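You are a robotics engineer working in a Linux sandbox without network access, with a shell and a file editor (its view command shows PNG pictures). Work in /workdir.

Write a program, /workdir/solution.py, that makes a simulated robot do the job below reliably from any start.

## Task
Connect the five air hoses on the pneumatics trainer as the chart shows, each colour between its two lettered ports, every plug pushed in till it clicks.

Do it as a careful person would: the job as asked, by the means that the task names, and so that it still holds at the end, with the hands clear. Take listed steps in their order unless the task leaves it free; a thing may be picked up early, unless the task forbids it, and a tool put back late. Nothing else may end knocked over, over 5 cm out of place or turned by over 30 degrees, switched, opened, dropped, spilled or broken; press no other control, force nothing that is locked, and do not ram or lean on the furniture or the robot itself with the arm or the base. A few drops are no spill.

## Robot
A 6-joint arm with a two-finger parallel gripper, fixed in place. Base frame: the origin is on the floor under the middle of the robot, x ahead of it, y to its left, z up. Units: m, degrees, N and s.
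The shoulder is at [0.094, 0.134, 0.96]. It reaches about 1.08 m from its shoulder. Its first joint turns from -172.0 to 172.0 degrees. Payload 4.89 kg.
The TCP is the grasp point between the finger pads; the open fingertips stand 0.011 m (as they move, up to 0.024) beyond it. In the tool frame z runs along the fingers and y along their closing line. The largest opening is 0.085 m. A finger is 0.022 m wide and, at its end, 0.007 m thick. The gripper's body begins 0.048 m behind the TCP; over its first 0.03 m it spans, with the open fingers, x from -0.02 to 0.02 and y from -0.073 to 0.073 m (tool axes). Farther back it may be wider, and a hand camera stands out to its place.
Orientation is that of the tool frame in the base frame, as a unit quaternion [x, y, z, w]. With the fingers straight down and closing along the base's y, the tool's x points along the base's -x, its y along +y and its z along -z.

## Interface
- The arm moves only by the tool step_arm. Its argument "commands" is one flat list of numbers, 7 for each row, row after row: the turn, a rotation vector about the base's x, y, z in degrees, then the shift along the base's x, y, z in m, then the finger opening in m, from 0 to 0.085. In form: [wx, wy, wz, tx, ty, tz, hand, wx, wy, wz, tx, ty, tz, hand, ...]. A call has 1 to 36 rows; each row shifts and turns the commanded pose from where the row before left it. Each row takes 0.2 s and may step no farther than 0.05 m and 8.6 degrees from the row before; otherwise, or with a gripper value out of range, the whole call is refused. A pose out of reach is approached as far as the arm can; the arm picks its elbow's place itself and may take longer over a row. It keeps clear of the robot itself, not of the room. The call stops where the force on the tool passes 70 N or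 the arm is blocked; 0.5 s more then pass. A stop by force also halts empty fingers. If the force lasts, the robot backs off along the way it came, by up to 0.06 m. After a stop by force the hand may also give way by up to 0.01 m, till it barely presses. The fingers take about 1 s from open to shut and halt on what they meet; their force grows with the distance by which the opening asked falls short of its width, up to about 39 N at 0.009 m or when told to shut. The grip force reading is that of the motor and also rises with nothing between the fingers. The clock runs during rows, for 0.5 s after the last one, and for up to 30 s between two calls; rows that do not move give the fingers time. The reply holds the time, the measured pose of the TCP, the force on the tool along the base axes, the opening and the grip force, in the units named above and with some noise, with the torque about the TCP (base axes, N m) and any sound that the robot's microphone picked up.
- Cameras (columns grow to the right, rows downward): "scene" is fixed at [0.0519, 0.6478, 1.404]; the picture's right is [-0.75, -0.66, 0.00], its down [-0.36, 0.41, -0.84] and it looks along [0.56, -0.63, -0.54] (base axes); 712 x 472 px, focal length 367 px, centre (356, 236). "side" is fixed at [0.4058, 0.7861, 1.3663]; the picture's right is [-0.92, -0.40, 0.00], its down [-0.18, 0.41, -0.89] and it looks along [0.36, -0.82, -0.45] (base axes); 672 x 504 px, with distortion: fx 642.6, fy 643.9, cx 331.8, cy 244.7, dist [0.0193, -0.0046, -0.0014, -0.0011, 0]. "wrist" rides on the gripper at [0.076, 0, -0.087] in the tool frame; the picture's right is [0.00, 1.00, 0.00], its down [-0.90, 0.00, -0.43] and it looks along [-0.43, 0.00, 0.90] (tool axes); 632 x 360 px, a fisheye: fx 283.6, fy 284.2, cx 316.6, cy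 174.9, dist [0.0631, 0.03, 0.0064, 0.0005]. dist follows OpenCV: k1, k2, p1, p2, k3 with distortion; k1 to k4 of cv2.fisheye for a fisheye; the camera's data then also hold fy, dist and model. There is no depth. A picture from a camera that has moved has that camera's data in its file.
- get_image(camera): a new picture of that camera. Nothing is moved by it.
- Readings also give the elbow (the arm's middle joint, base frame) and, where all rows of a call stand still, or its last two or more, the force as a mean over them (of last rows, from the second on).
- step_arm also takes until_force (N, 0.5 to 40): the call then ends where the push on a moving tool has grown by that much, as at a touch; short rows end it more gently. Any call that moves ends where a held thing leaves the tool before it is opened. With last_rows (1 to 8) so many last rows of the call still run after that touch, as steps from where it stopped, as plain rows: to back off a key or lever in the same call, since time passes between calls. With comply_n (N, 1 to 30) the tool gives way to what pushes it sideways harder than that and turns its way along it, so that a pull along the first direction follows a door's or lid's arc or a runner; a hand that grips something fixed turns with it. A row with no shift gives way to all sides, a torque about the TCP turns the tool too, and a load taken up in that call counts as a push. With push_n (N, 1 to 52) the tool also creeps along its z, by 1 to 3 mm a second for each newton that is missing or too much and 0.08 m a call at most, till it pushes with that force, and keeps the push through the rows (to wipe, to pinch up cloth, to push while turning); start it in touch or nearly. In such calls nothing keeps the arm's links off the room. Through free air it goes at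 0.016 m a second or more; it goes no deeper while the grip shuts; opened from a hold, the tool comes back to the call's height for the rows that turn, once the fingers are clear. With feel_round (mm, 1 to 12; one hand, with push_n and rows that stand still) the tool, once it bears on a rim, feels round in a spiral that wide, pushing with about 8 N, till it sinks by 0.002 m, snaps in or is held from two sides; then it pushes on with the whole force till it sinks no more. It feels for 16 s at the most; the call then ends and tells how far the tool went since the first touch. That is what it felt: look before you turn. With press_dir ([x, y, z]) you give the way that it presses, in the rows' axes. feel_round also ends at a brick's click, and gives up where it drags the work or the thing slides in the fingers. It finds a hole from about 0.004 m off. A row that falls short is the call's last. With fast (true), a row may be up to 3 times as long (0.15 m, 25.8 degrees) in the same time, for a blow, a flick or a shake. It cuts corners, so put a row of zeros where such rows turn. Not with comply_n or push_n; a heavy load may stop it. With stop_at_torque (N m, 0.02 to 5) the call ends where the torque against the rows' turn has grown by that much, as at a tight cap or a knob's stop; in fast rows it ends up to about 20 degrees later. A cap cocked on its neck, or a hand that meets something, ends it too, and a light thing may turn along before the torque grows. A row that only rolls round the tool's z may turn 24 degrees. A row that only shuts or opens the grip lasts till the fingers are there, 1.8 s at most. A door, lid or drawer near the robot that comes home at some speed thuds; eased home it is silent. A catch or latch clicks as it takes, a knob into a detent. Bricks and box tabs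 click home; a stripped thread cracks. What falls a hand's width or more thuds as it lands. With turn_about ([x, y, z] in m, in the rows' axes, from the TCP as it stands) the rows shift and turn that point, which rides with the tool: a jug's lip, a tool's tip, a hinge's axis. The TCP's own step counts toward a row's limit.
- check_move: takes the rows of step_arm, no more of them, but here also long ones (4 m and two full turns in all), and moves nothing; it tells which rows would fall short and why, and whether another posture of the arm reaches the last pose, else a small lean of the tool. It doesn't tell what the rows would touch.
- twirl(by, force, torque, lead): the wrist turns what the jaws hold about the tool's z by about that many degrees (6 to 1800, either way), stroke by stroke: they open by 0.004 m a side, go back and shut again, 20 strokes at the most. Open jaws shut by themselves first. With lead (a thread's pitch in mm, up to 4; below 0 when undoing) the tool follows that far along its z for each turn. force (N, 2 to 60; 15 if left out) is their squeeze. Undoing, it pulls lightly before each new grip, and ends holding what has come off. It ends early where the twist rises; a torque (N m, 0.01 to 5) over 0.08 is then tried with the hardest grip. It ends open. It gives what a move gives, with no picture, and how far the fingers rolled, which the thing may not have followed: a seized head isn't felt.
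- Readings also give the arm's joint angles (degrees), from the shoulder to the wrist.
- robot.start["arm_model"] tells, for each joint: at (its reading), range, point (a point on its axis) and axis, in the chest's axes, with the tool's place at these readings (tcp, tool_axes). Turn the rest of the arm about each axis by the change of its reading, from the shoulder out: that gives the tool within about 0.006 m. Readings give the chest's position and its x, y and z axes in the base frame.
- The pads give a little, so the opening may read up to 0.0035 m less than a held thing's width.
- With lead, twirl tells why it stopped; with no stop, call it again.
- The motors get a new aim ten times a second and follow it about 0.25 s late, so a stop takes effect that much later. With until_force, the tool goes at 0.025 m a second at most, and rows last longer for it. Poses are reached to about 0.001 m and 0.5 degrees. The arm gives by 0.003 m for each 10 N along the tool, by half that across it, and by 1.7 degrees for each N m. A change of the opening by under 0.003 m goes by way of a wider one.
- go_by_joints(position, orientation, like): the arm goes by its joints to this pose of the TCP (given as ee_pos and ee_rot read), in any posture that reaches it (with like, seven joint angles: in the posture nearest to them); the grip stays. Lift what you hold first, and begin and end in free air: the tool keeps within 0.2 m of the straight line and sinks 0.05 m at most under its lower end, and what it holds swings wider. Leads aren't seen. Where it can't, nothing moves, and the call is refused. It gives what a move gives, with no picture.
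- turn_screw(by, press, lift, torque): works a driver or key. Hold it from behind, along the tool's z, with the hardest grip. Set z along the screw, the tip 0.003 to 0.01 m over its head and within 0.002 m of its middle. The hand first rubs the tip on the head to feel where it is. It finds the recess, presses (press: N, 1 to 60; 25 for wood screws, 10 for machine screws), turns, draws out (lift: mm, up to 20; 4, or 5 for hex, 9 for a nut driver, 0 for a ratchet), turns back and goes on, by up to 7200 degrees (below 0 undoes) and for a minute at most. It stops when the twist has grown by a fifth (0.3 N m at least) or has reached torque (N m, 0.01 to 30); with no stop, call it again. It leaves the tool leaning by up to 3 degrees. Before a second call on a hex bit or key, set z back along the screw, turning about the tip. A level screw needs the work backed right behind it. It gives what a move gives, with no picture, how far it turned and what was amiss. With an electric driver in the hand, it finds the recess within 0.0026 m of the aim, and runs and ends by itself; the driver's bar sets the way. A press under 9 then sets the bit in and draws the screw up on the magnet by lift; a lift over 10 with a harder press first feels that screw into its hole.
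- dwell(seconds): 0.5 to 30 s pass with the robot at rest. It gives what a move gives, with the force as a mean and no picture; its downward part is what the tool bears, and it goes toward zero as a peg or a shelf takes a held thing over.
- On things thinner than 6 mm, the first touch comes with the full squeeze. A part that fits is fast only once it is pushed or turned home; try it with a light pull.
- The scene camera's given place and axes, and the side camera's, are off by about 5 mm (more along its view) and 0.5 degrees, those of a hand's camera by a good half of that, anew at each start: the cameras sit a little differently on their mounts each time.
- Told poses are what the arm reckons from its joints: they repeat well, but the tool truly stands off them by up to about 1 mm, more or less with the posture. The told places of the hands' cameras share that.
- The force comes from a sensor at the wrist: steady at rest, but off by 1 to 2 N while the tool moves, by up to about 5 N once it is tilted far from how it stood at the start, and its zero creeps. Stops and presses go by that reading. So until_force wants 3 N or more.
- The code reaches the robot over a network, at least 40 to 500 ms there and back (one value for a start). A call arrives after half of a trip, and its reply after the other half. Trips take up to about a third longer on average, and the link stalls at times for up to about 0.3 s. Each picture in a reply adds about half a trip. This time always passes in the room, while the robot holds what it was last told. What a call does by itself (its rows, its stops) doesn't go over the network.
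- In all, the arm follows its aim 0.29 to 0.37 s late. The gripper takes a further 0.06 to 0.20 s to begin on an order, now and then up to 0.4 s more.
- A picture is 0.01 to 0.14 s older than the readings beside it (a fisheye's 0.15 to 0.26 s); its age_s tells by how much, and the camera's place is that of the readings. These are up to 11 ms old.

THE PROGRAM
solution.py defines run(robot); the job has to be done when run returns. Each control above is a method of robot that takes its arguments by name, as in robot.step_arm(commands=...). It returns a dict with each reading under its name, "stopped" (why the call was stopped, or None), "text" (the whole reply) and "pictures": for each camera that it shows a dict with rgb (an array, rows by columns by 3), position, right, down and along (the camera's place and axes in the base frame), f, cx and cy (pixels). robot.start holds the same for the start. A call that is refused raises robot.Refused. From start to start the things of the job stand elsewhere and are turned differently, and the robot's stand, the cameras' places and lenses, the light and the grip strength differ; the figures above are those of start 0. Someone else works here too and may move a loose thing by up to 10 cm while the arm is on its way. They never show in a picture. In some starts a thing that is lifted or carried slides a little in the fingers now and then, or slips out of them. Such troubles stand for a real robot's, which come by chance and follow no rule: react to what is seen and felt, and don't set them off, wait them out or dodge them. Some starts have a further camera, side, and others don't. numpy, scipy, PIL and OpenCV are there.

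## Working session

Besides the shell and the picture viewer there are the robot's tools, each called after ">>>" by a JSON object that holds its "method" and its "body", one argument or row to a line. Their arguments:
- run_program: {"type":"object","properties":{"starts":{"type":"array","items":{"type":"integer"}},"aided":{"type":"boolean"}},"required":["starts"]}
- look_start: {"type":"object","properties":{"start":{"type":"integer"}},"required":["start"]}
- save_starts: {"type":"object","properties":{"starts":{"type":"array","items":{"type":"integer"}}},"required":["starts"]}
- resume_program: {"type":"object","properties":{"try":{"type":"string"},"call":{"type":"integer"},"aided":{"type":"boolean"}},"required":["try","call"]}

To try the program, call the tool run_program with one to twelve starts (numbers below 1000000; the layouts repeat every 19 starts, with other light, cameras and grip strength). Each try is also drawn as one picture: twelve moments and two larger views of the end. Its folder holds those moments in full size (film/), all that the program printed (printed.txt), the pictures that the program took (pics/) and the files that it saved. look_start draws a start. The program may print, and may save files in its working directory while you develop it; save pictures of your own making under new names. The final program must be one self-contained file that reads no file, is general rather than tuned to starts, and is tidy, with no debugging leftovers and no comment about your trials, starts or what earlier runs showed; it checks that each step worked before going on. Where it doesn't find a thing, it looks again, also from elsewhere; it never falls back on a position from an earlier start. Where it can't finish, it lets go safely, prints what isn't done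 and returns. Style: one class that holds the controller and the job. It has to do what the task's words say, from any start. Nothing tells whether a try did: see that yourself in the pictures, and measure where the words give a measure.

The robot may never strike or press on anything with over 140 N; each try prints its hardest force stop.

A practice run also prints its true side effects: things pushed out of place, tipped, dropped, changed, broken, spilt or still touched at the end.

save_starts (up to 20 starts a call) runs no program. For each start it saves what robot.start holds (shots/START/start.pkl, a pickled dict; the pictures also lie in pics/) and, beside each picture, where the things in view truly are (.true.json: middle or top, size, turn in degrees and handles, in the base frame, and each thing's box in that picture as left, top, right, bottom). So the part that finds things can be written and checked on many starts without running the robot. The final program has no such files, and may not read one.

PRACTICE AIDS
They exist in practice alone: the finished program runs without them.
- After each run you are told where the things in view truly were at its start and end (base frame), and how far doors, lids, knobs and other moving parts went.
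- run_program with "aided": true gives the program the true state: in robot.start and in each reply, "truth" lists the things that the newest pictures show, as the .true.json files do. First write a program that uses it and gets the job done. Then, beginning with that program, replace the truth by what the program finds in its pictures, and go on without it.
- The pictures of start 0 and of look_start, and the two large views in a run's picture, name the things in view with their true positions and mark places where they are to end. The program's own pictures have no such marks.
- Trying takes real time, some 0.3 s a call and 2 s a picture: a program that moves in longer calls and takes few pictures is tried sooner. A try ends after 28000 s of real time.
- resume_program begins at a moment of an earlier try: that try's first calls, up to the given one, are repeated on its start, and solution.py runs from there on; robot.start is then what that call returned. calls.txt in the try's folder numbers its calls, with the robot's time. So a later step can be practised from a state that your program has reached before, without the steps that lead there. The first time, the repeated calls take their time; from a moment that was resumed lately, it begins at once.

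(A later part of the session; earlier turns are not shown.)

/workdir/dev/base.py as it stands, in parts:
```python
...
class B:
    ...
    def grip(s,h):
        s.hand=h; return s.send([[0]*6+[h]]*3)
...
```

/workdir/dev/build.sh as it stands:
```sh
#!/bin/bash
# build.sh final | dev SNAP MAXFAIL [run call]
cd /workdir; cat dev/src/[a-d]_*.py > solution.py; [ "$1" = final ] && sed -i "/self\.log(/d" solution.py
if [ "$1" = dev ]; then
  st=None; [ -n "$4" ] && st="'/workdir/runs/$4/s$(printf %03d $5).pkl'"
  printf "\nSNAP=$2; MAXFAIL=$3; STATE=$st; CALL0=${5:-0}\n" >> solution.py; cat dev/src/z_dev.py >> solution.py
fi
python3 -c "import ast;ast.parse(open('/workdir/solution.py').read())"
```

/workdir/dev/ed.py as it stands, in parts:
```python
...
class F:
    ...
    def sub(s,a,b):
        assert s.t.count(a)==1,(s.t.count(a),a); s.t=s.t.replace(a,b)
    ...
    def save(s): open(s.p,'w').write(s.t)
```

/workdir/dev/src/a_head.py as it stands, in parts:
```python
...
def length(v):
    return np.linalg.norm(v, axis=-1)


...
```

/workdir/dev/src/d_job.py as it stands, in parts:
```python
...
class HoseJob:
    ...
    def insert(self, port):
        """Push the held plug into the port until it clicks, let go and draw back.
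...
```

```bash
cd /workdir && sed -n 420,960p dev/src/d_job.py | head -300
```

```text
    def upright_pose(self, grip, centre, yaw):
        """The tool pose that holds the plug tip down with its middle at centre."""
        axes = hand_axes(self.trainer[3] + yaw, np.degrees(np.arctan2(grip.axis[0], grip.axis[2])))
        return centre - axes @ grip.centre, axes

    def insertion_yaw(self, grip, port):
        """The hand's heading for this port that fits and keeps it farthest from seated hoses, or None."""
        def crowding(yaw):
            spine = PORTS[port] - np.outer(np.linspace(0.03, 0.16, 8), heading(yaw)[:2])
            cost = 0.5 * (yaw / 60) ** 2
            for other, colour in self.filled.items():
                weight, scale = (3, 0.09) if colour == grip.rod.colour else (1, 0.06)
                cost += weight * np.exp(-(length(spine - PORTS[other]).min() / scale) ** 2)
            return cost

        for yaw in sorted(range(-60, 61, 15), key=crowding):
            pose = self.upright_pose(grip, self.mouth(port) + BODY_END * Z, yaw)
            if all(self.clearance(raised(pose, up), 0.026) > 0.002 for up in (0, 0.03, 0.1)):
                return yaw
        return None

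    def grip_options(self, rod, slants, facing=1, rolls=(0,), setbacks=(GRIP_SETBACK,), litter=None):
        """The ways to grip a plug or a piece of hose that hit nothing, the best first."""
        others = [plug_box(plug) for plug in self.sighted if litter is not None and plug is not rod and plug.score > 0.8]
        openings = (0.02, 0.015, 0.01) if rod.lead else (0.03, 0.025, 0.021)
        bite = min(0.0055, rod.centre[2] - self.ground(rod.centre))
        options = []
        for (rank, slant), roll, setback, opening in itertools.product(enumerate(slants), rolls, setbacks, openings):
            style = slant, facing, roll, setback, bite
            pose = grip_pose(rod.centre, rod.axis, *style)
            away = unit(pose[1] @ (np.sin(np.radians(slant)), 0, -np.cos(np.radians(slant))) + Z * abs(rod.axis[2]))
            if any(self.clearance((pose[0] + back * away, pose[1]), opening, others) < 0 for back in (0, 0.015, 0.035)):
                continue
            pinch = 0.0
            if litter is not None:
                jaws = np.array(list(itertools.product(
                    np.linspace(-0.011, 0.011, 7), np.linspace(-1, 1, 15) * (opening / 2 + 0.007), (0.012, 0.018, FINGERTIP))))
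                jaws = pose[0] + jaws @ pose[1].T
                low = jaws[jaws[:, 2] < self.table + 0.009]
                pinch = np.clip(1 - self.on_map(litter, low) / 0.003, 0, 1).mean() if len(low) else 0.0
            misses = sum(1 + (other.style[:4] == style[:4]) for other in self.missed
                         if length(other.rod.centre - rod.centre) < 0.007 and abs(other.style[0] - slant) <= 15)
            options.append(SimpleNamespace(
                rod=rod, style=style, opening=opening, away=away, pinch=pinch, misses=misses,
                centre=(rod.centre - pose[0]) @ pose[1], axis=rod.axis @ pose[1],
                cost=(rank + abs(roll) / 5 + 150 * (openings[0] - opening) + 60 * pinch + 4 * misses
                      - 5 * rod.score + 200 * abs(setback - setbacks[0]) + (8 + 60 * rod.lead) * bool(rod.lead))))
            if litter is None:
                break
        return sorted(options, key=lambda option: option.cost)

    def first_port(self, colour):
        """The port to fill first: one from which the free end reaches the table, at the back if may be."""
        return max(self.circuit[colour], key=lambda port: abs(PORTS[port][1]) + 0.5 * PORTS[port][0])

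    def lane(self, port, angle=0):
        """Where the free plug is to lie while its mate goes into a port, and the line that it may stray along."""
        axis = heading(self.trainer[3] + np.sign(PORTS[port][1]) * (90 - angle))
        centre = self.mouth(port) + (PLUG_REST - PORT_HEIGHT) * Z + TETHER * axis
        return centre, axis, centre + np.outer(np.linspace(-0.06, 0.04, 8), axis)

    def plan_tail(self, colour, port):
        """The best place for the free plug while the other goes into this port, and the hoses in its way."""
        rooms = {name: self.litter_distances([name]) for name in HUES if name != colour}
        choices = []
        for angle in range(-30, 31, 5):
            centre, axis, line = self.lane(port, angle)
            gaps = {name: self.on_map(room, line) for name, room in rooms.items()}
            in_the_way = [name for name in gaps if gaps[name].min() < 0.035 and not self.anchor(name)]
            free = np.minimum(np.min(list(gaps.values()), axis=0), 0.045).mean()
            awkward = sum(not self.grip_options(make_rod(colour, centre - short * axis, axis), (45,))
                          for short in (0, 0.025))
            x = self.from_trainer(centre)[0]
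            cost = abs(angle) / 40 + 10 * abs(x) + 10 * (x < -0.07) - 30 * free + 2 * awkward + len(in_the_way)
            choices.append((cost, make_rod(colour, centre, axis), in_the_way))
        return min(choices, key=lambda choice: choice[0])[1:]

    def plan_rest(self, grip):
        """A free place, not tried before, for a plug whose mate is in a port."""
        colour = grip.rod.colour
        room = self.litter_distances([name for name in HUES if name != colour])
        choices = []
        for x, y, side in itertools.product(np.arange(-0.075, 0.08, 0.015), np.arange(0.23, 0.42, 0.02), (-1, 1)):
            centre = self.on_trainer(x, side * y, PLUG_REST)
            pull = (centre - self.mouth(self.anchor(colour))) * (1, 1, 0)
            if not 0.15 < length(pull) < TETHER + 0.04:
                continue
            repeats = sum(length(centre - earlier) < 0.035 for earlier in self.rests[colour])
            for bend in range(-45, 46, 15):
                axis = heading(bearing(pull) + bend)
                free = self.on_map(room, centre + np.outer((-0.035, -0.015, 0, 0.02), axis)).min()
                cost = ((bend / 30) ** 2 + 60 * max(0.29 - y, 0) + 30 * abs(length(pull) - TETHER) + 10 * abs(x)
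                        + 1.5 * repeats - 120 * min(free, 0.035))
                choices.append((cost, make_rod(colour, centre, axis)))
        return self.handy_rest(choices, grip)

    def plan_parking(self, grip):
        """A place for a plug with free table behind it for its whole hose; its score is the gap to other hoses."""
        colour = grip.rod.colour
        others = [name for name in HUES if name != colour]
        places = np.array([self.on_trainer(x, side * y, PLUG_REST) for x, y, side in itertools.product(
            np.arange(-0.08, 0.13, 0.02), np.arange(0.29, 0.8, 0.025), (-1, 1))])
        ways = np.array([heading(self.trainer[3] + angle) for angle in range(0, 360, 10)])
        centres, axes = np.repeat(places, len(ways), axis=0), np.tile(ways, (len(places), 1))
        stations = np.linspace(-SPAN - 0.02, 0.02, 18)
        lines = centres[:, None] + stations[:, None] * axes[:, None]
        x, y, _ = np.moveaxis(self.from_trainer(lines), -1, 0)
        allowed = np.all((x > -0.085 - 0.12 * stations) & (x < 0.25) & (np.abs(y) > 0.26) & (np.abs(y) < 0.85), axis=1)
        things = self.distances(self.litter["other"] & (self.litter_distances([colour]) > 0.018))
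        ends = lines[:, np.abs(stations + SPAN / 2) > SPAN / 2 - 0.04]
        room = self.on_map(self.litter_distances(others), lines).min(axis=1)
        repeats = sum(length(centres - earlier) < 0.06 for earlier in self.rests[colour])
        cost = (length(centres - grip.rod.centre) / 2 + np.abs(y).max(axis=1) + repeats - 100 * np.minimum(room, 0.055)
                - 100 * np.minimum(self.on_map(self.bulk, lines).min(axis=1), 0.06)
                - 100 * np.minimum(self.on_map(things, ends).min(axis=1), 0.03))
        for name in others:
            if not self.anchor(name):
                lane = self.lane(self.first_port(name))[2]
                cost -= 40 * np.minimum(length(lines[:, :, None] - lane).min(axis=(1, 2)), 0.06)
        return self.handy_rest([(cost[k], make_rod(colour, centres[k], axes[k], room[k]))
                                for k in np.flatnonzero(allowed) if self.reaches(lines[k, 1] + HANG * Z)], grip)

    def handy_rest(self, choices, grip):
        """The best of these (cost, place) for the held plug, counting how well it can be gripped there again."""
        best, least = None, np.inf
        for cost, rest in sorted(choices, key=lambda choice: choice[0]):
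            for penalty, angles, slant in ((0, (-20, 20), 40), (1.2, (-8, 8), 30), (6, (), 0)):
                turned = (make_rod(rest.colour, rest.centre, turn(Z, angle) @ rest.axis) for angle in angles)
                if (cost + penalty < least and all(self.grip_options(other, (slant,)) for other in turned)
                        and self.grip_options(rest, (min(grip.style[0], 45),), grip.style[1])):
                    best, least = rest, cost + penalty
        if best is None:
            raise RuntimeError("no free place to lay it")
        return best

    # ---- handling a plug

    def held_plug(self):
        return self.pose[0] + self.pose[1] @ self.held.centre, self.pose[1] @ self.held.axis

    def pick(self, grip):
        """Grip a plug or its hose, after a last look that it still lies there, and lift it a little."""
        rod = grip.rod
        centre, axis = rod.centre, rod.axis
        pose = grip_pose(centre, axis, *grip.style)
        self.opening = grip.opening
        self.missed.append(grip)
        self.unmapped.add(self.side_of(centre))
        self.travel((pose[0] + 0.03 * grip.away, pose[1]))
        if not rod.lead:
            view = self.look()
            centre, axis = fit_plug([view], rod.colour, centre, axis, slack=0.002, swing=0.03)
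            if plug_score([view], rod.colour, centre[None], axis[None])[0] < min(0.7, rod.score - 0.25):
                raise RuntimeError("the plug is no longer where it was seen")
            sight = centre - view.origin
            centre = centre + sight * ((rod.centre - centre) @ grip.away) / (sight @ grip.away)
            axis = unit(axis * (1, 1, 0)) if rod.level else axis
            pose = grip_pose(centre, axis, *grip.style)
        touched = self.creep(pose[0] + 0.004 * grip.away - self.pose[0], 4, stride=0.003)
        touched = touched or self.creep(pose[0] - 0.005 * rod.level * grip.away - self.pose[0], 3.5, stride=0.0007)
        short = (self.pose[0] - pose[0]) @ grip.away
        if short > 0.002:
            raise RuntimeError("the fingers met something beside the plug")
        if touched:
            centre = centre + (short + 0.001) * rod.level * Z
            self.move((pose[0] + (short + 0.0013) * grip.away, pose[1]), rest=0)
        self.set_fingers(0.0)
        grip.width = self.reply["width"]
        if not (0.0008 < grip.width < 0.0075 if rod.lead else 0.0095 < grip.width < 0.0165):
            raise RuntimeError("the fingers did not close on it alone")
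        grip.centre = (centre - self.pose[0]) @ self.pose[1] * (1, 0, 1)
        grip.axis = unit(axis @ self.pose[1] * (1, 0, 1))
        grip.may_snag, grip.slid = self.ground(centre) > self.table, 0.0
        self.held = self.missed.pop()
        self.move((self.pose[0] + 0.03 * grip.away, self.pose[1]), rest=0)

    def check_grip(self, views):
        """Make sure that the plug sits in the fingers as it did, but for a small slide along its axis."""
        grip = self.held
        readings = [plug_marks(view, grip.rod.colour, *plug) for view, plug in views]
        self.log("marks", [marks is not None and (marks - MARKS).round(4) * 1000 for marks in readings])
        if all(marks is None for marks in readings):
            raise RuntimeError("the plug does not show between the fingers")
        slides = [np.median(marks - MARKS) for marks in readings
                  if marks is not None and np.ptp(marks - MARKS) < 0.003]
        slide = min(slides, key=abs, default=0.0)
        if abs(slide) > 0.002:
            grip.centre = grip.centre + slide * grip.axis
            grip.slid += slide
        if not -0.003 < grip.slid < 0.006:
            raise RuntimeError("the plug has slid in the fingers")

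    def draw_out(self):
        """Draw a hose that runs under something out level, so that it slides round any leg there.

        Returns the point over which the hose can be lifted.
        """
        start, axes = self.pose
        hose = self.litter[self.held.rod.colour] & (length(self.cells - start[:2]) < 0.22) & (self.bulk > -0.008)
        covered = hose & (self.bulk < 0.02)
        if not covered.any():
            return start
        hook = np.append(self.cells[covered].mean(axis=0), self.table + 0.08)
        outward = bearing(start - hook)
        spread = 20 * np.sign(wrap(outward - bearing(self.cells[hose].mean(axis=0) - hook[:2])))
        for angle in sorted(range(-60, 61, 10), key=lambda angle: abs(angle - spread)):
            way = heading(outward + angle)
            end = hook + (SPAN + 0.08) * way, axes
            if self.clearance(end, self.opening) > 0.01 and self.route_is_free([self.pose, end], mind_hoses=True):
                self.log("draw", hook, outward, spread, angle)
                self.move(end, stride=0.01)
                return hook + 0.14 * way
        raise RuntimeError("there is no room to draw the hose out")

    def stand_tail(self, landing):
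        """Lift the whole hose and lower it until its free plug touches the table at landing."""
        grip = self.held
        start = self.draw_out()
        self.litter[grip.rod.colour][:] = False
        self.unmapped.add(self.side_of(landing))
        hang = HANG + 0.045 * (hand_axes(0, 25) @ grip.axis)[2] - grip.rod.lead
        top = self.table + hang + 0.06
        landing = np.append(landing[:2], top)
        stops = [np.append(start[:2], top), landing - 0.05 * heading(0.7 * bearing(landing))]
        sides = self.from_trainer(np.array(stops))[:, 1]
        if sides[0] * sides[1] < 0 or abs(sides[0]) < 0.22:
            height = hang + (CRUISE - 0.04 if self.filled else 0.12)
            stops[1:1] = [self.on_trainer(-0.05, side, height) for side in np.clip(sides, -0.33, 0.33)]
        first = self.within_reach(0.7 * self.pose[0] + 0.3 * start + 0.08 * Z)
        self.move(first, *map(self.within_reach, stops), stride=0.025, rest=6)
        grip.may_snag = False
        hanging = self.hanging_plug(hang)
        shift = (landing - hanging) * (1, 1, 0)
        touchdown = self.pose[0] + shift + (self.table + PLUG_END - 0.005 - hanging[2]) * Z
        self.move(self.within_reach(self.pose[0] + shift), self.within_reach(touchdown), stride=0.015, rest=0)

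    def lay_tail(self, tail, port):
        """Set the free plug down beside the trainer and pay the hose out toward the port."""
        self.log("tail", port, self.from_trainer(tail.centre))
        self.stand_tail(tail.centre + 0.035 * tail.axis)
        self.whereabouts[tail.colour] = tail.centre, tail.axis
        end = self.over_port(port, HOVER, *APPROACHES[0][:2])
        parts = np.linspace(0, 1, 9)[1:]
        drop = self.pose[0][2] - end[0][2]
        sagging = [raised(pose, drop * (part - np.interp(part, (0, 0.125, 0.6, 1), (0, 0.15, 0.88, 1))))
                   for pose, part in zip(blend(self.pose, end, parts), parts)]
        self.move(*map(self.lifted_clear, sagging[:-1]), end, stride=0.015, rest=0)

    def lifted_clear(self, pose):
        """The pose, raised as far as it takes to keep the hand off what is under it."""
        heights = np.arange(0, 0.12, 0.005)
        return raised(pose, next((up for up in heights if self.clearance(raised(pose, up), self.opening) > 0.008), 0))

    def drawn_in(self, position, axes):
        """The position, brought as much nearer to the arm's base as it takes to reach it."""
        nearer = position - np.outer(np.arange(0, 0.2, 0.005), heading(bearing(position - self.arm.base)))
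        return next((point for point in nearer if arm_spheres(self.arm, point, axes) is not None), position)

    def reaches(self, position):
        return arm_spheres(self.arm, position, hand_axes(0.7 * bearing(position - self.arm.base), 40)) is not None

    def within_reach(self, position):
        """A carrying pose at this position, or as near to it as the arm reaches."""
        outward = unit((position - self.arm.base) * (1, 1, 0))
        for back, lean in itertools.product(np.arange(0, 0.3, 0.01), (25, 32, 40)):
            pose = position - back * outward, hand_axes(0.7 * bearing(outward), lean)
            if self.clearance(pose, self.opening) > 0.01 and arm_spheres(self.arm, pose[0] + 0.01 * outward, pose[1]) is not None:
                return pose
        raise RuntimeError("out of the arm's reach")

    def hanging_plug(self, hang):
        """Where the free plug hangs this far under the hand: as seen, or else as expected."""
        colour = self.held.rod.colour
        centre, axis = self.held_plug()
        expected = centre - 0.04 * axis * (1, 1, 0) - hang * Z
        view = self.look()
        directions, sizes = blobs(view, colour)
        reach = (expected[2] - view.origin[2]) / np.minimum(directions[:, 2], -0.01)
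        points = (view.origin + reach[:, None] * directions)[(reach * sizes > 0.0055) & (reach * sizes < 0.012)]
        points = points[length(points - expected) < 0.08]
        if len(points) == 0:
            return expected
        return points[plug_score([view], colour, points, -Z[None]).argmax()]

    def over_port(self, port, height, approach=0, distance=0.0):
        """The tool pose with the held plug's tip this high over a port, and this far short of it."""
        yaw = self.insertion_yaw(self.held, port)
        if yaw is None:
            raise RuntimeError(f"the hand does not fit at port {port}")
        short = distance * heading(self.trainer[3] + yaw + approach)
        return self.upright_pose(self.held, self.mouth(port) + (PLUG_END + height) * Z - short, yaw)

    def carry_tethered(self, pose):
        """Swing the held plug round the front of its seated mate to a pose.

        The hose stays drawn out and ahead of the fingers, so it cannot loop round the hand.
        """
        grip = self.held
        root = self.mouth(self.anchor(grip.rod.colour)) + BODY_END * Z
```

```bash
cd /workdir && sed -n 720,960p dev/src/d_job.py; cat dev/src/z_dev.py
```

```text
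        ends = [self.from_trainer(stop[0] + stop[1] @ grip.centre) - self.from_trainer(root) for stop in (self.pose, pose)]
        tether, room_in_front = TETHER - 0.8 * grip.rod.lead, self.from_trainer(root)[0] + 0.12
        parts = np.linspace(0, 1, 7)
        stops = []
        for part, (_, axes) in zip(parts, blend(self.pose, pose, 0.55 + 0.45 * parts)):
            way = heading(np.interp(part, (0, 1), [bearing(end) % 360 for end in ends]))
            radius = min(np.interp(part, (0, 1), [length(end[:2]) for end in ends]), 0.9 * tether,
                         room_in_front / max(-way[0], 0.01))
            height = max(np.sqrt(tether ** 2 - radius ** 2), grip.rod.lead + 0.04)
            stop = root + turn(Z, self.trainer[3]) @ way * radius + height * Z - axes @ grip.centre, axes
            stops.append(stop if self.clearance(stop, 0.0) > 0.005 else self.within_reach(stop[0]))
        self.move(*stops, pose, stride=0.02, rest=0)

    def insert(self, port):
        """Push the held plug into the port until it clicks, let go and draw back.

        The plug comes in low and level, so that it brushes slack hose aside
        rather than pinning it to the port.
        """
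        self.held.may_snag = False
        for approach, distance, beyond, search_width in APPROACHES:
            if self.clearance(self.over_port(port, SKIM, approach, distance), 0.0) < 0.002:
                distance = 0.0
            self.move(self.over_port(port, HOVER, approach, distance), stride=0.015)
            first_look = self.look(), self.held_plug()
            self.confirm_trainer(first_look[:1])
            stations = (0.015, -beyond, 0.0) if beyond else (0.015, 0.0)
            if not any(self.creep(self.over_port(port, SKIM, approach, min(distance, station))[0] - self.pose[0], 5, 0.004)
                       for station in stations):
                self.check_grip([first_look, (self.look(), self.held_plug())])
                self.move(self.over_port(port, SKIM), rest=0)
                if self.push_home(port, search_width):
                    break
            self.creep(0.03 * Z, 7, 0.004)
        else:
            self.in_doubt = True
            raise RuntimeError(f"the plug did not click into port {port}")
        self.filled[port] = self.held.rod.colour
        self.rise()

    def push_home(self, port, search_width):
        """Press the plug down, feeling for the hole if need be; tells whether it is home and holds."""
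        def depth():
            return self.mouth(port)[2] + PLUG_END - self.held_plug()[0][2]

        def load():
            return self.reply["wrist_force"] - unloaded

        def press(**search):
            self.send(np.zeros((10, 6)), push_n=PUSH, press_dir=[0, 0, -1], **search)

        unloaded, clicks = np.array(self.reply["wrist_force"]), self.clicks
        self.creep(-0.014 * Z, 9, stride=0.0007)
        self.log("touch", round(depth(), 4), load())
        if self.clicks == clicks and depth() < 0.0035:
            self.nudge(0.003 * Z)
            press(feel_round=search_width)
            if depth() > 0.005:
                self.nudge(load() * (0.5, 0.5, 0) / STIFFNESS)
        if depth() > 0.003:
            press()
        pushed = depth()
        self.log("pushed", self.from_trainer(self.held_plug()[0] - PLUG_END * Z) - self.from_trainer(self.mouth(port)), load(), self.clicks - clicks)
        for _ in range(6):
            if -load()[2] > TEST_PULL or depth() < pushed - 0.002:
                break
            self.nudge((TEST_PULL + 1.5 + load()[2]) / STIFFNESS * Z)
        self.log("pull", load(), round(depth(), 4))
        if depth() < max(pushed - 0.002, 0.006 if self.clicks > clicks else 0.009):
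            return False
        self.nudge(-TEST_PULL / STIFFNESS * Z)
        return True

    def let_go(self):
        self.held = None
        self.set_fingers(0.026)

    def withdraw(self):
        """Feel the open hand's way out of the hoses, trying other ways where one holds it back."""
        start, axes = self.pose
        back, across = -axes[:, 2], unit(axes[:, 1] * (1, 1, 0))
        unloaded = np.array(self.reply["wrist_force"])
        for side, up, out in ((0, 0, 0.07), (0.07, 0.04, 0.07), (-0.07, 0.04, 0.07), (0, 0.04, 0),
                              (0.12, 0.02, 0.03), (-0.12, 0.02, 0.03)):
            way = start + np.cumsum([0.03 * back, side * across + up * Z, out * back], axis=0)
            top = way[2] + max(self.table + CRUISE - way[2][2], 0) * (Z + 0.2 * back * (1, 1, 0))
            way = [self.drawn_in(point, axes) for point in [*(way if up else way[2:]), top]]
            if side and not self.route_is_free([(point, axes) for point in way]):
                continue
            trail = [(start + 0.03 * back, axes)]
            for point in way:
                if self.creep(point - self.pose[0], 3.5, 0.005) or length(self.reply["wrist_force"] - unloaded) > 3:
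                    break
                trail.append((point, axes))
            else:
                return
            self.log("caught", side, up, self.reply["wrist_force"] - unloaded)
            self.move(*trail[::-1], stride=0.01)
        self.in_doubt = True
        if self.creep((self.table + CRUISE + 0.1 - self.pose[0][2]) * Z, 14, 0.004):
            raise RuntimeError("a hose holds the hand")

    def rise(self):
        """Open the hand and lift it to where it is clear of the hoses."""
        if self.held or self.opening < 0.01:
            self.let_go()
        height = self.pose[0][2] - self.table
        if height < CRUISE - 0.01 and any(box_distance(box, self.pose[0]) < 0.19 for box in self.hose_space()):
            self.withdraw()
        elif height < 0.12:
            self.move(raised(self.pose, 0.035), stride=0.02, rest=0)

    def lay_down(self):
        """Lay the held plug on a free place, drawing its hose out behind it, and let go."""
        grip = self.held
        colour, lead = grip.rod.colour, grip.rod.lead
        slant, facing, _, setback, _ = grip.style
        rest = self.plan_rest(grip) if self.anchor(colour) else self.plan_parking(grip)
        self.log("rest", self.from_trainer(rest.centre), rest.axis)
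        self.rests[colour].append(rest.centre)
        pose = grip_pose(rest.centre + lead * (0.4 * Z - 0.7 * rest.axis), rest.axis, min(slant, 45), facing, 0, setback)
        run_up = self.lifted_clear((pose[0] + (0.7 * lead - 0.03) * rest.axis + (0.035 + 0.6 * lead) * Z, pose[1]))
        run_up = run_up if self.clearance(run_up, self.opening) > 0.005 else raised(pose, 0.035)
        if not self.anchor(colour):
            self.stand_tail(rest.centre - SPAN * rest.axis)
            self.travel(run_up, stride=0.02)
        else:
            beside = self.ground(self.pose[0]) == self.table and not grip.may_snag
            grip.may_snag = True
            if beside and self.route_is_free([self.pose, run_up], mind_hoses=True):
                self.move(run_up)
            else:
                self.carry_tethered(run_up)
        self.move(self.lifted_clear(raised(pose, 0.018)), stride=0.015, rest=0)
        self.creep(-0.017 * Z, 4, stride=0.002)
        self.whereabouts[colour] = rest.centre, rest.axis
        self.rise()

    def set_down_here(self):
        """Lower what is held as far as there is room, and let go."""
        if self.held:
            drops = np.arange(0, 0.6, 0.005)
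            drop = next((down for down in drops if self.clearance(raised(self.pose, -down), 0.026) < 0.012), 0)
            self.creep(-drop * Z, 4, stride=0.004)
            self.let_go()

    # ---- the job

    def advance(self, colour):
        """Put one plug of this hose into its port, or take a step that prepares for it."""
        port, tail = self.open_ports(colour)[0], None
        if not self.anchor(colour):
            port = self.first_port(colour)
            self.unmapped.add(self.side_of(self.mouth(port)))
            self.scan_sides()
            tail, in_the_way = self.plan_tail(colour, port)
            for other in in_the_way:
                if self.clearings[other] < 2:
                    self.clearings[other] += 1
                    self.log("aside", other)
                    return self.relay(self.locate(other), needs_room=True)
        plugs = self.locate(colour)
        self.confirm_trainer(self.views)
        litter = self.litter_distances([name for name in HUES if name != colour])
        grips = [grip for plug in plugs for grip in self.grip_options(plug, (45, 40, 35, 30), litter=litter)
                 if not grip.misses and grip.pinch < 0.03 * (1 + len(self.rests[colour]))]
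        for grip in sorted(grips, key=lambda grip: grip.cost):
            if self.insertion_yaw(grip, port) is not None:
                self.pick(grip)
                if tail:
                    self.lay_tail(tail, port)
                else:
                    self.carry_tethered(self.over_port(port, HOVER, *APPROACHES[0][:2]))
                return self.insert(port)
        return self.relay(plugs)

    def relay(self, plugs, needs_room=False):
        """Move one of these plugs to a better place, gripping it if need be by its hose."""
        def facing(rod):
            return 1 if abs(wrap(bearing(rod.axis) - bearing(rod.centre) + 10)) > 40 else -1

        litter = self.litter_distances([name for name in HUES if name != plugs[0].colour])
        grips = [grip for plug in plugs for grip in self.grip_options(
            plug, (0, 15, -15, 30, -30, 45, 60, 75), facing(plug), setbacks=(0.003, -0.008, 0.011), litter=litter)]
        if all(grip.misses or grip.pinch > 0.1 for grip in grips):
            if len(self.views) < 3:
                sighted = self.sighted
                self.scan_further(plugs[0].centre)
                self.sighted = sighted
            rods = plugs + [rod for plug in plugs for rod in trace_hose(self.views, plug)]
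            grips += [grip for rod in rods for grip in self.grip_options(
                rod, (0, 25, -25, 50, 75), facing(rod), rolls=(0, 20, -20), setbacks=(0.0,), litter=litter)]
        if not grips:
            raise RuntimeError("its plugs cannot be gripped")
        grip = min(grips, key=lambda grip: grip.cost)
        if not needs_room or self.plan_parking(grip).score > 0.035:
            self.pick(grip)
            self.lay_down()

    def attempt(self, step, *arguments):
        """Run a step and tell whether it worked."""
        try:
            step(*arguments)
        except (RuntimeError, self.robot.Refused) as trouble:
            print(f"Setback: {trouble}")
            return False
        return True

    def recover(self):
        """After a failed step: put down what is held and get the hand clear."""
        if self.held and not self.attempt(self.lay_down):
            self.attempt(self.set_down_here)
        self.attempt(self.rise)

    def next_colour(self):
        """The hose to work on: the inner ones first, but one that keeps failing waits its turn."""
        waiting = [colour for colour in ORDER if self.open_ports(colour) and self.attempts[colour] < ATTEMPTS]
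        return min(waiting, key=lambda colour: 2 * self.attempts[colour] // ATTEMPTS, default=None)

    def connect_all(self):
        while colour := self.next_colour():
            self.attempts[colour] += 1
            if not self.attempt(self.advance, colour):
                self.recover()
            if self.in_doubt or not self.next_colour():
                self.attempt(self.inspect)

    def run(self):
        if any(self.attempt(self.survey) for _ in range(3)):
            self.connect_all()
        missing = [port for port in PORTS if port not in self.filled]
        print(f"Not done: no plug in {', '.join(missing)}" if missing else "All five hoses are connected.")


def run(robot):
    HoseJob(robot).run()


# ======================= DEV =======================
import pickle, time, sys, traceback
np.set_printoptions(precision=4, suppress=True, linewidth=200)
_LOG = open('log.txt', 'w')
class _Proxy:
    def __init__(s, r): s.r = r; s.start = r.start; s.Refused = r.Refused; s.n = CALL0; s.truth = None
    def __getattr__(s, k):
        f = getattr(s.r, k)
        def g(**kw):
            o = f(**kw); s.n += 1
            if k == 'get_image':
                s.truth = o.get('truth'); P = dict(o['pictures'][kw['camera']]); P['truth'] = s.truth; P['p'], P['R'] = s.job.pose; P['mount'] = s.job.mount
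                P['held'] = s.job.held and (s.job.held.rod.colour, *s.job.held_plug())
                pickle.dump(P, open(f'c{s.n:03d}{kw["camera"][:2]}.pkl', 'wb'))
            else:
                ex = [l[:70] for l in o['text'].split('\n') if not l.startswith(('time_s', 'ee_', 'wrist_', 'width', 'gripper_f', 'joint', 'elbow', 'chest', 'mean f')) and 'changed by as much' not in l and l != 'heard: snap']
                if ex: s.job.log('   >', ex, o.get('wrist_force'))
            return o
        return g
class Dev(HoseJob):
    def log(s, *a): print(f'[{s.robot.n} {s.reply["time_s"]:.0f}s]', *a, file=_LOG, flush=True)
    def snap(s):
        if SNAP: s.robot.get_image(camera='side' if 'side' in s.cams else 'scene')
    def true(s, colour): return [(t['centre'], t['tilt']) for t in s.robot.truth or [] if t['name'] == colour + ' hose plug']
    def survey(s):
        if STATE: s.__dict__.update(pickle.load(open(STATE, 'rb'))); return
        s.cams = list(s.robot.start['pictures'])
        super().survey(); s.log('survey', s.trainer, s.mount, s.circuit)
    def advance(s, colour):
        import zlib
        pickle.dump({k: v for k, v in s.__dict__.items() if k not in ('robot', 'reply', 'pose', 'hands', 'fails', 'views')}, open(f's{s.robot.n:03d}.pkl', 'wb'))
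        s.log('=== advance', colour, ''.join(s.filled), f'real {time.time()-T0:.0f}')
        super().advance(colour)
    def attempt(s, step, *a):
        def logged(*a):
            try: step(*a)
            except (RuntimeError, s.robot.Refused) as e:
                s.log('!!! FAIL', step.__name__, e); s.snap(); s.fails += 1
                if s.fails > MAXFAIL: raise KeyError('too many failures')
                raise
        return super().attempt(logged, *a)
    def locate(s, colour):
        P = super().locate(colour)
        for p in P: s.log('plug', p.centre, p.axis, round(p.score, 2), 'local', s.from_trainer(p.centre).round(3), min(s.true(colour), key=lambda t: length(t[0]-p.centre), default=''))
        return P
    def pick(s, g):
        s.log('pick', g.rod.centre, np.round(g.style,4), 'lead', g.rod.lead, g.opening, 'pinch', round(g.pinch, 2)); super().pick(g)
        s.log('held', g.centre, g.width, s.reply['gripper_force'])
    def check_grip(s, v):
        c = s.held_plug()[0]; t = min(s.true(s.held.rod.colour), key=lambda t: length(t[0]-c), default=None)
        if t: s.log('true-held', (t[0]-c).round(4)*1000, t[1])
        if SNAP > 1: s.snap()
        return super().check_grip(v)
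    def insert(s, port):
        super().insert(port); s.log('inserted', port); s.snap()
def run(robot):
    global T0; T0 = time.time()
    r = _Proxy(robot); j = Dev(r); r.job = j; j.fails = 0
    try: j.run()
    except Exception: j.log('FAIL', traceback.format_exc(limit=-4, chain=False))
    j.log('END', j.filled, j.attempts, f'real {time.time()-T0:.0f}'); print('filled', len(j.filled), 'fails', j.fails, f'real {time.time()-T0:.0f}')
```

```bash
cd /workdir && cat dev/ed.py && cat dev/sum.sh && cat dev/short.sh && ls runs | tail -12 && du -sh runs && df -h . | tail -1
```

```text
import re
class F:
    def __init__(s,p): s.p='/workdir/dev/src/'+p; s.t=open(s.p).read()
    def sub(s,a,b):
        assert s.t.count(a)==1,(s.t.count(a),a); s.t=s.t.replace(a,b)
    def span(s,name):
        m=re.search(r'^( *)def %s\('%name,s.t,re.M); n=re.compile(r'^ {0,%d}(def |class |# ----)'%len(m[1]),re.M).search(s.t,m.end())
        return m.start(),n.start() if n else len(s.t),len(m[1])
    def fn(s,name,new):
        a,b,ind=s.span(name); gap=len(s.t[a:b])-len(s.t[a:b].rstrip('\n')); s.t=s.t[:a]+(new.strip('\n')+'\n'*gap if new else '')+s.t[b:]
    def save(s): open(s.p,'w').write(s.t)
#!/bin/bash
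cd /workdir; n=${1:-$(ls -d runs/*|tail -1|cut -c6-8)}
for r in runs/${n}_*; do echo "## $r $(grep -oE 'inserted .|rest' $r/log.txt | sed 's/inserted //;s/rest/_/' | tr -d '\n') feel=$(grep -c 'since the first' $r/log.txt)"; grep -E "FAIL|heard: [pt]|left the|caught|confirm|inspect|short" $r/log.txt | cut -c1-130; done
#!/bin/bash
# short.sh RUN FROMCALL TOCALL
grep -vE "marks|true-held|pull|touch|seat| held |advance" /workdir/runs/$1/log.txt | awk -v a=$2 -v b=$3 '{n=substr($1,2)+0} n>=a && n<=b' | sed -E 's/ +/ /g; s/\(\[.*//; s/^\[([0-9]+) [0-9]+s\]/\1/; s/(plug|pick) \[[^]]*\]/\1/; s/([0-9]\.[0-9]{3})[0-9]+/\1/g' | cut -c1-130
015_start32
015_start33
015_start34
016_start19
017_start31
017_start35
017_start38
017_start40
017_start46
017_start49
017_start51
017_start53
7.2G	runs
/dev/vda        252G  8.7G   73G  11% /
```

```bash
cd /workdir && cat dev/mock.py | head -80; cat dev/parks.py; cat dev/t2.py
```

```text
import pickle,json,glob,sys,time,inspect as I,collections
for f in sorted(glob.glob('/workdir/dev/src/[a-d]_*.py')): exec(compile(open(f).read(),f,'exec'))
np.set_printoptions(precision=3,suppress=True)
trace_hose=lambda *a:[]; fit_plug=lambda v,c,ce,ax,**k:(ce,ax); plug_score=lambda *a:[1.0]; fit_trainer=lambda v,p,m,**k:(p,m,99)
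class R:
    class Refused(Exception): pass
    def __init__(s,n):
        s.start=pickle.load(open(f'/workdir/shots/{n}/start.pkl','rb')); s.p=np.array(s.start['ee_pos']); s.R=Rotation.from_quat(s.start['ee_rot']); s.bad=collections.Counter(); s.worst={}; s.rows=0
    def step_arm(s,commands,**k):
        who=[f.function for f in I.stack(0)[2:6] if f.function not in('move','creep','send','travel')][0]
        for r in np.reshape(commands,(-1,7)):
            assert length(r[:3])<=8.6 and length(r[3:6])<=0.05,(who,r)
            s.p=s.p+r[3:6]; s.R=Rotation.from_rotvec(r[:3],degrees=True)*s.R; s.rows+=1
            if s.job.trainer is not None and s.rows%2:
                c=s.job.clearance((s.p,s.R.as_matrix()),s.job.opening)
                if c<(-0.0065 if who in('pick','set_fingers') else -0.001): s.bad[who]+=1; s.bad[who]==1 and c==-1 and sys.stderr.write(f'  {who} {s.job.story[-4:]} {s.p} {s.R.as_matrix()[:,2]}\n'); s.worst[who]=round(float(min(s.worst.get(who,0),c)),3)
        return dict(ee_pos=s.p,ee_rot=s.R.as_quat(),width=max(r[6],0.014),stopped=None,wrist_force=[0,0,0])
class J(HoseJob):
    def log(s,*a):
        if a[0]=='rest': s.story+='_'
        if V and a[0] in ('rest','tail') and len(s.story)<V: sys.stderr.write(f'  {a} {[s.from_trainer(p.centre)[:2] for p in s.W if s.from_trainer(p.centre)[1]*a[-1 if a[0]=="tail" else 1][1]>0]}\n'.replace('array',''))
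    def look(s): return SimpleNamespace(origin=s.pose[0]+s.pose[1]@CAMERA_IN_HAND)
    def find_trainer(s):
        s.move((s.arm.base+(0.55,0.1,0.24),hand_axes(0,12))); s.trainer=s.T; s.table=0.85; return []
    def read_chart(s):
        s.circuit={'red':['E','A'],'yellow':['F','G'],'blue':['H','B'],'green':['J','C'],'orange':['K','D']}
        ax=turn(Z,s.T[3]); s.chart=[make_box(s.on_trainer(0.135,0,0),ax@turn(Y,30),(-0.006,0.02),(-0.218,0.218),(0,0.325))]; return []
    def take_in(s,views):
        s.litter['other'][:]=False; s.views=views; s.sighted=[make_rod(p.colour,p.centre.copy(),p.axis.copy()) for p in s.W]
        for c in HUES:
            s.litter[c][:]=False
            for p in s.W:
                if p.colour==c:
                    s.whereabouts[c]=p.centre,p.axis
                    for t in np.arange(-0.14,0.02,0.002):
                        i=((p.centre+t*p.axis)[:2]-s.corner)/CELL; w=3 if t>-0.02 else 1; i=i.astype(int); s.litter[c][i[0]-w:i[0]+w,i[1]-w:i[1]+w]=True
    def confirm_trainer(s,v): pass
    def check_grip(s,v): pass
    def inspect(s): s.in_doubt=False
    def hanging_plug(s,c): return s.pose[0]+(0.07,0,-0.29)
    def pick(s,g):
        super().pick(g); s.W.remove(min(s.W,key=lambda p:length(p.centre-g.rod.centre))) if 0 else s.W.pop(int(np.argmin([length(p.centre-g.rod.centre) for p in s.W]))); s.story+=f' {g.style[0]}'
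        g.centre=(g.rod.centre-grip_pose(g.rod.centre,g.rod.axis,*g.style)[0])@s.pose[1]
    def lay_tail(s,tail,port):
        c=s.held.rod.colour; super().lay_tail(tail,port); s.W=[p for p in s.W if p.colour!=c]+[make_rod(c,*s.whereabouts[c])]
    def lay_down(s):
        c=s.held.rod.colour; super().lay_down(); p,a=s.whereabouts[c]
        if not s.anchor(c): s.W=[q for q in s.W if q.colour!=c]+[make_rod(c,p-SPAN*a,-a)]; l=s.from_trainer(p); s.story+=f'{c[0]}({l[0]:.2f},{l[1]:.2f},{bearing(a):.0f})'
        s.W.append(make_rod(c,p,a))
    def push_home(s,port,w):
        if FAIL and port not in s.failed: s.nf+=1; (s.nf%4==0) and s.failed.add(port); return False
        s.story+=port; return True
import os; V=int(os.environ.get('V',0)); FAIL=int(sys.argv[1])
for n in map(int,sys.argv[2:]):
    T={}
    for f in glob.glob(f'/workdir/shots/{n}/**/*.true.json',recursive=True):
        d=json.load(open(f)); d=d if isinstance(d,list) else [v for v in d.values() if isinstance(v,list)][0]
        for t in d: T[t['name'],tuple(t['centre'])]=t
    tr=[t for k,t in T.items() if 'trainer' in k[0]]
    tr=tr or {2:[dict(centre=[.701,-.06],yaw=-94)],12:[dict(centre=[.747,-.102],yaw=-90)]}.get(n)
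    if not tr:
        ys=[k[1] for k in T if 'hose plug' in k[0]]; ys=np.array(ys); y=(ys[ys[:,1]>0,1].min()+ys[ys[:,1]<0,1].max())/2; tr=[dict(centre=[ys[:,0].mean()+0.01,y],yaw=-90)]
    r=R(n); j=J(r); r.job=j; j.story=''; j.failed=set(); j.nf=0; j.T=np.array([*tr[0]['centre'][:2],0.85,tr[0]['yaw']+90]); j.W=[]
    for c in HUES:
        P=np.array([k[1] for k in T if k[0]==c+' hose plug']); H=[k[1] for k in T if k[0]==c+' air hose']
        ax=unit((P.mean(0)-H[0])*(1,1,0)) if H else -X
        j.W+=[make_rod(c,np.array([*p[:2],0.8565]),ax) for p in P]
    t=time.time(); out=[]; print_=print; print=lambda *a:out.append(a[0]); j.run(); print=print_
    print(n,j.T[:2],j.story,r.worst,dict(r.bad),set(o for o in out if 'All five' not in o and 'not click' not in o) or '',f'{time.time()-t:.0f}s',flush=True)
import re,glob,sys,pickle,numpy as np
np.set_printoptions(precision=0,suppress=True,linewidth=200)
v=lambda s:np.array(s.replace(',',' ').split(),float)
for run in sorted(glob.glob(f'/workdir/runs/{sys.argv[1]}*')):
    L=open(run+'/log.txt').read().split('\n'); T=v(re.findall(r'\[([^]]*)\]',L[0])[1]); a=np.radians(T[3]); R=np.array([[np.cos(a),-np.sin(a)],[np.sin(a),np.cos(a)]])
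    print('#',run.split('start')[1])
    for l in L:
        b=re.findall(r'\[([^][]*)\]',l)
        if '=== advance' in l: col=l.split()[4]; filled=l.split()[5]; why=''
        if '] aside' in l: col=l.split()[-1]; why='aside'
        if '] pick' in l: st=v(b[2]); lead=float(l.split('lead')[1].split()[0])
        if '] rest' in l:
            n=int(b[0].split()[0]); c=v(b[1])[:2]; ax=v(b[2])[:2]@R; P=None
            anch=any(p in filled for p in dict(red='AE',yellow='FG',blue='BH',green='JC',orange='KD')[col])
            for f in sorted(glob.glob(run+'/c*.pkl')):
                k=int(f[-9:-6])
                if n+5<k<n+30:
                    d=pickle.load(open(f,'rb')); t=[t['centre'] for t in d['truth'] or [] if t['name']==col+' hose plug']
                    if d['held'] is None and len(t)>len(P if P is not None else []): P=(np.array(t)[:,:2]-T[:2])@R
            if P is not None: P=P[np.argsort(np.linalg.norm(P-c,axis=1))]
            print(n,col[0],why or ('teth' if anch else 'turn'),int(st[0]),int(st[1]),round(lead,2),'plan',c*1000,int(np.degrees(np.arctan2(ax[1],ax[0]))),'' if anch else (c-0.29*ax)*1000,'got',*([] if P is None else (P*1000)[:1 if anch else 2]))
exec(open('/workdir/dev/top.py').read().split("if __name__")[0])
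ims=[]
for run in sys.argv[1:]:
    L=open(run+'/log.txt').read()
    for port in 'JB':
        n=int(re.search(r'\[(\d+) \d+s\] tail '+port,L)[1]); j,V=load(run,max(n-75,20),n)
        V=[v for v in V if 0.27<v.origin[2]-j.table<0.36 and v.picture['held'] is None]
        V=[v for s in (1,-1) for v in [v for v in V if j.side_of(v.origin)==s][-4:]]
        im,px=mosaic(j,V,0.0033); im=im[20:165].copy(); cv2.putText(im,run.split('start')[1]+port,(3,15),0,.5,(0,255,255),1); ims.append(im)
mont(ims,3,'/workdir/v/m.png')
```

```bash
cd /workdir && cp -r dev/src dev/src_017 && python3 - <<'E'
import sys; sys.path.insert(0,'dev')
from ed import F
f=F('d_job.py')
f.sub("""        cost = (length(centres - grip.rod.centre) / 2 + np.abs(y).max(axis=1) + repeats - 100 * np.minimum(room, 0.055)
""","""        cost = (length(centres - grip.rod.centre) / 2 + np.abs(y).max(axis=1) + repeats
                + 30 * np.maximum(-0.04 - x.min(axis=1), 0) - 100 * np.minimum(room, 0.055)
""")
f.save()
E
dev/build.sh dev 1 60 && timeout 500 python3 dev/mock.py 0 0 2
```

```text
0 [ 0.735 -0.063]  0_g(0.12,0.44,-55) 45J 45C 0_o(0.12,0.44,-55) 0_b(-0.04,-0.32,95) 40B 45H 45D 45K 15_y(0.00,0.29,-85) 45F 45G 0_r(-0.02,0.29,-145) 45A 45E {} {}  36s
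2 [ 0.701 -0.06 ]  0_r(-0.04,-0.44,86) 0_b(0.02,-0.29,86) 45J 45C 0_y(-0.04,0.42,-94) 45B 45H 45D 45K 45F 45G 40A 45E {} {}  31s
```

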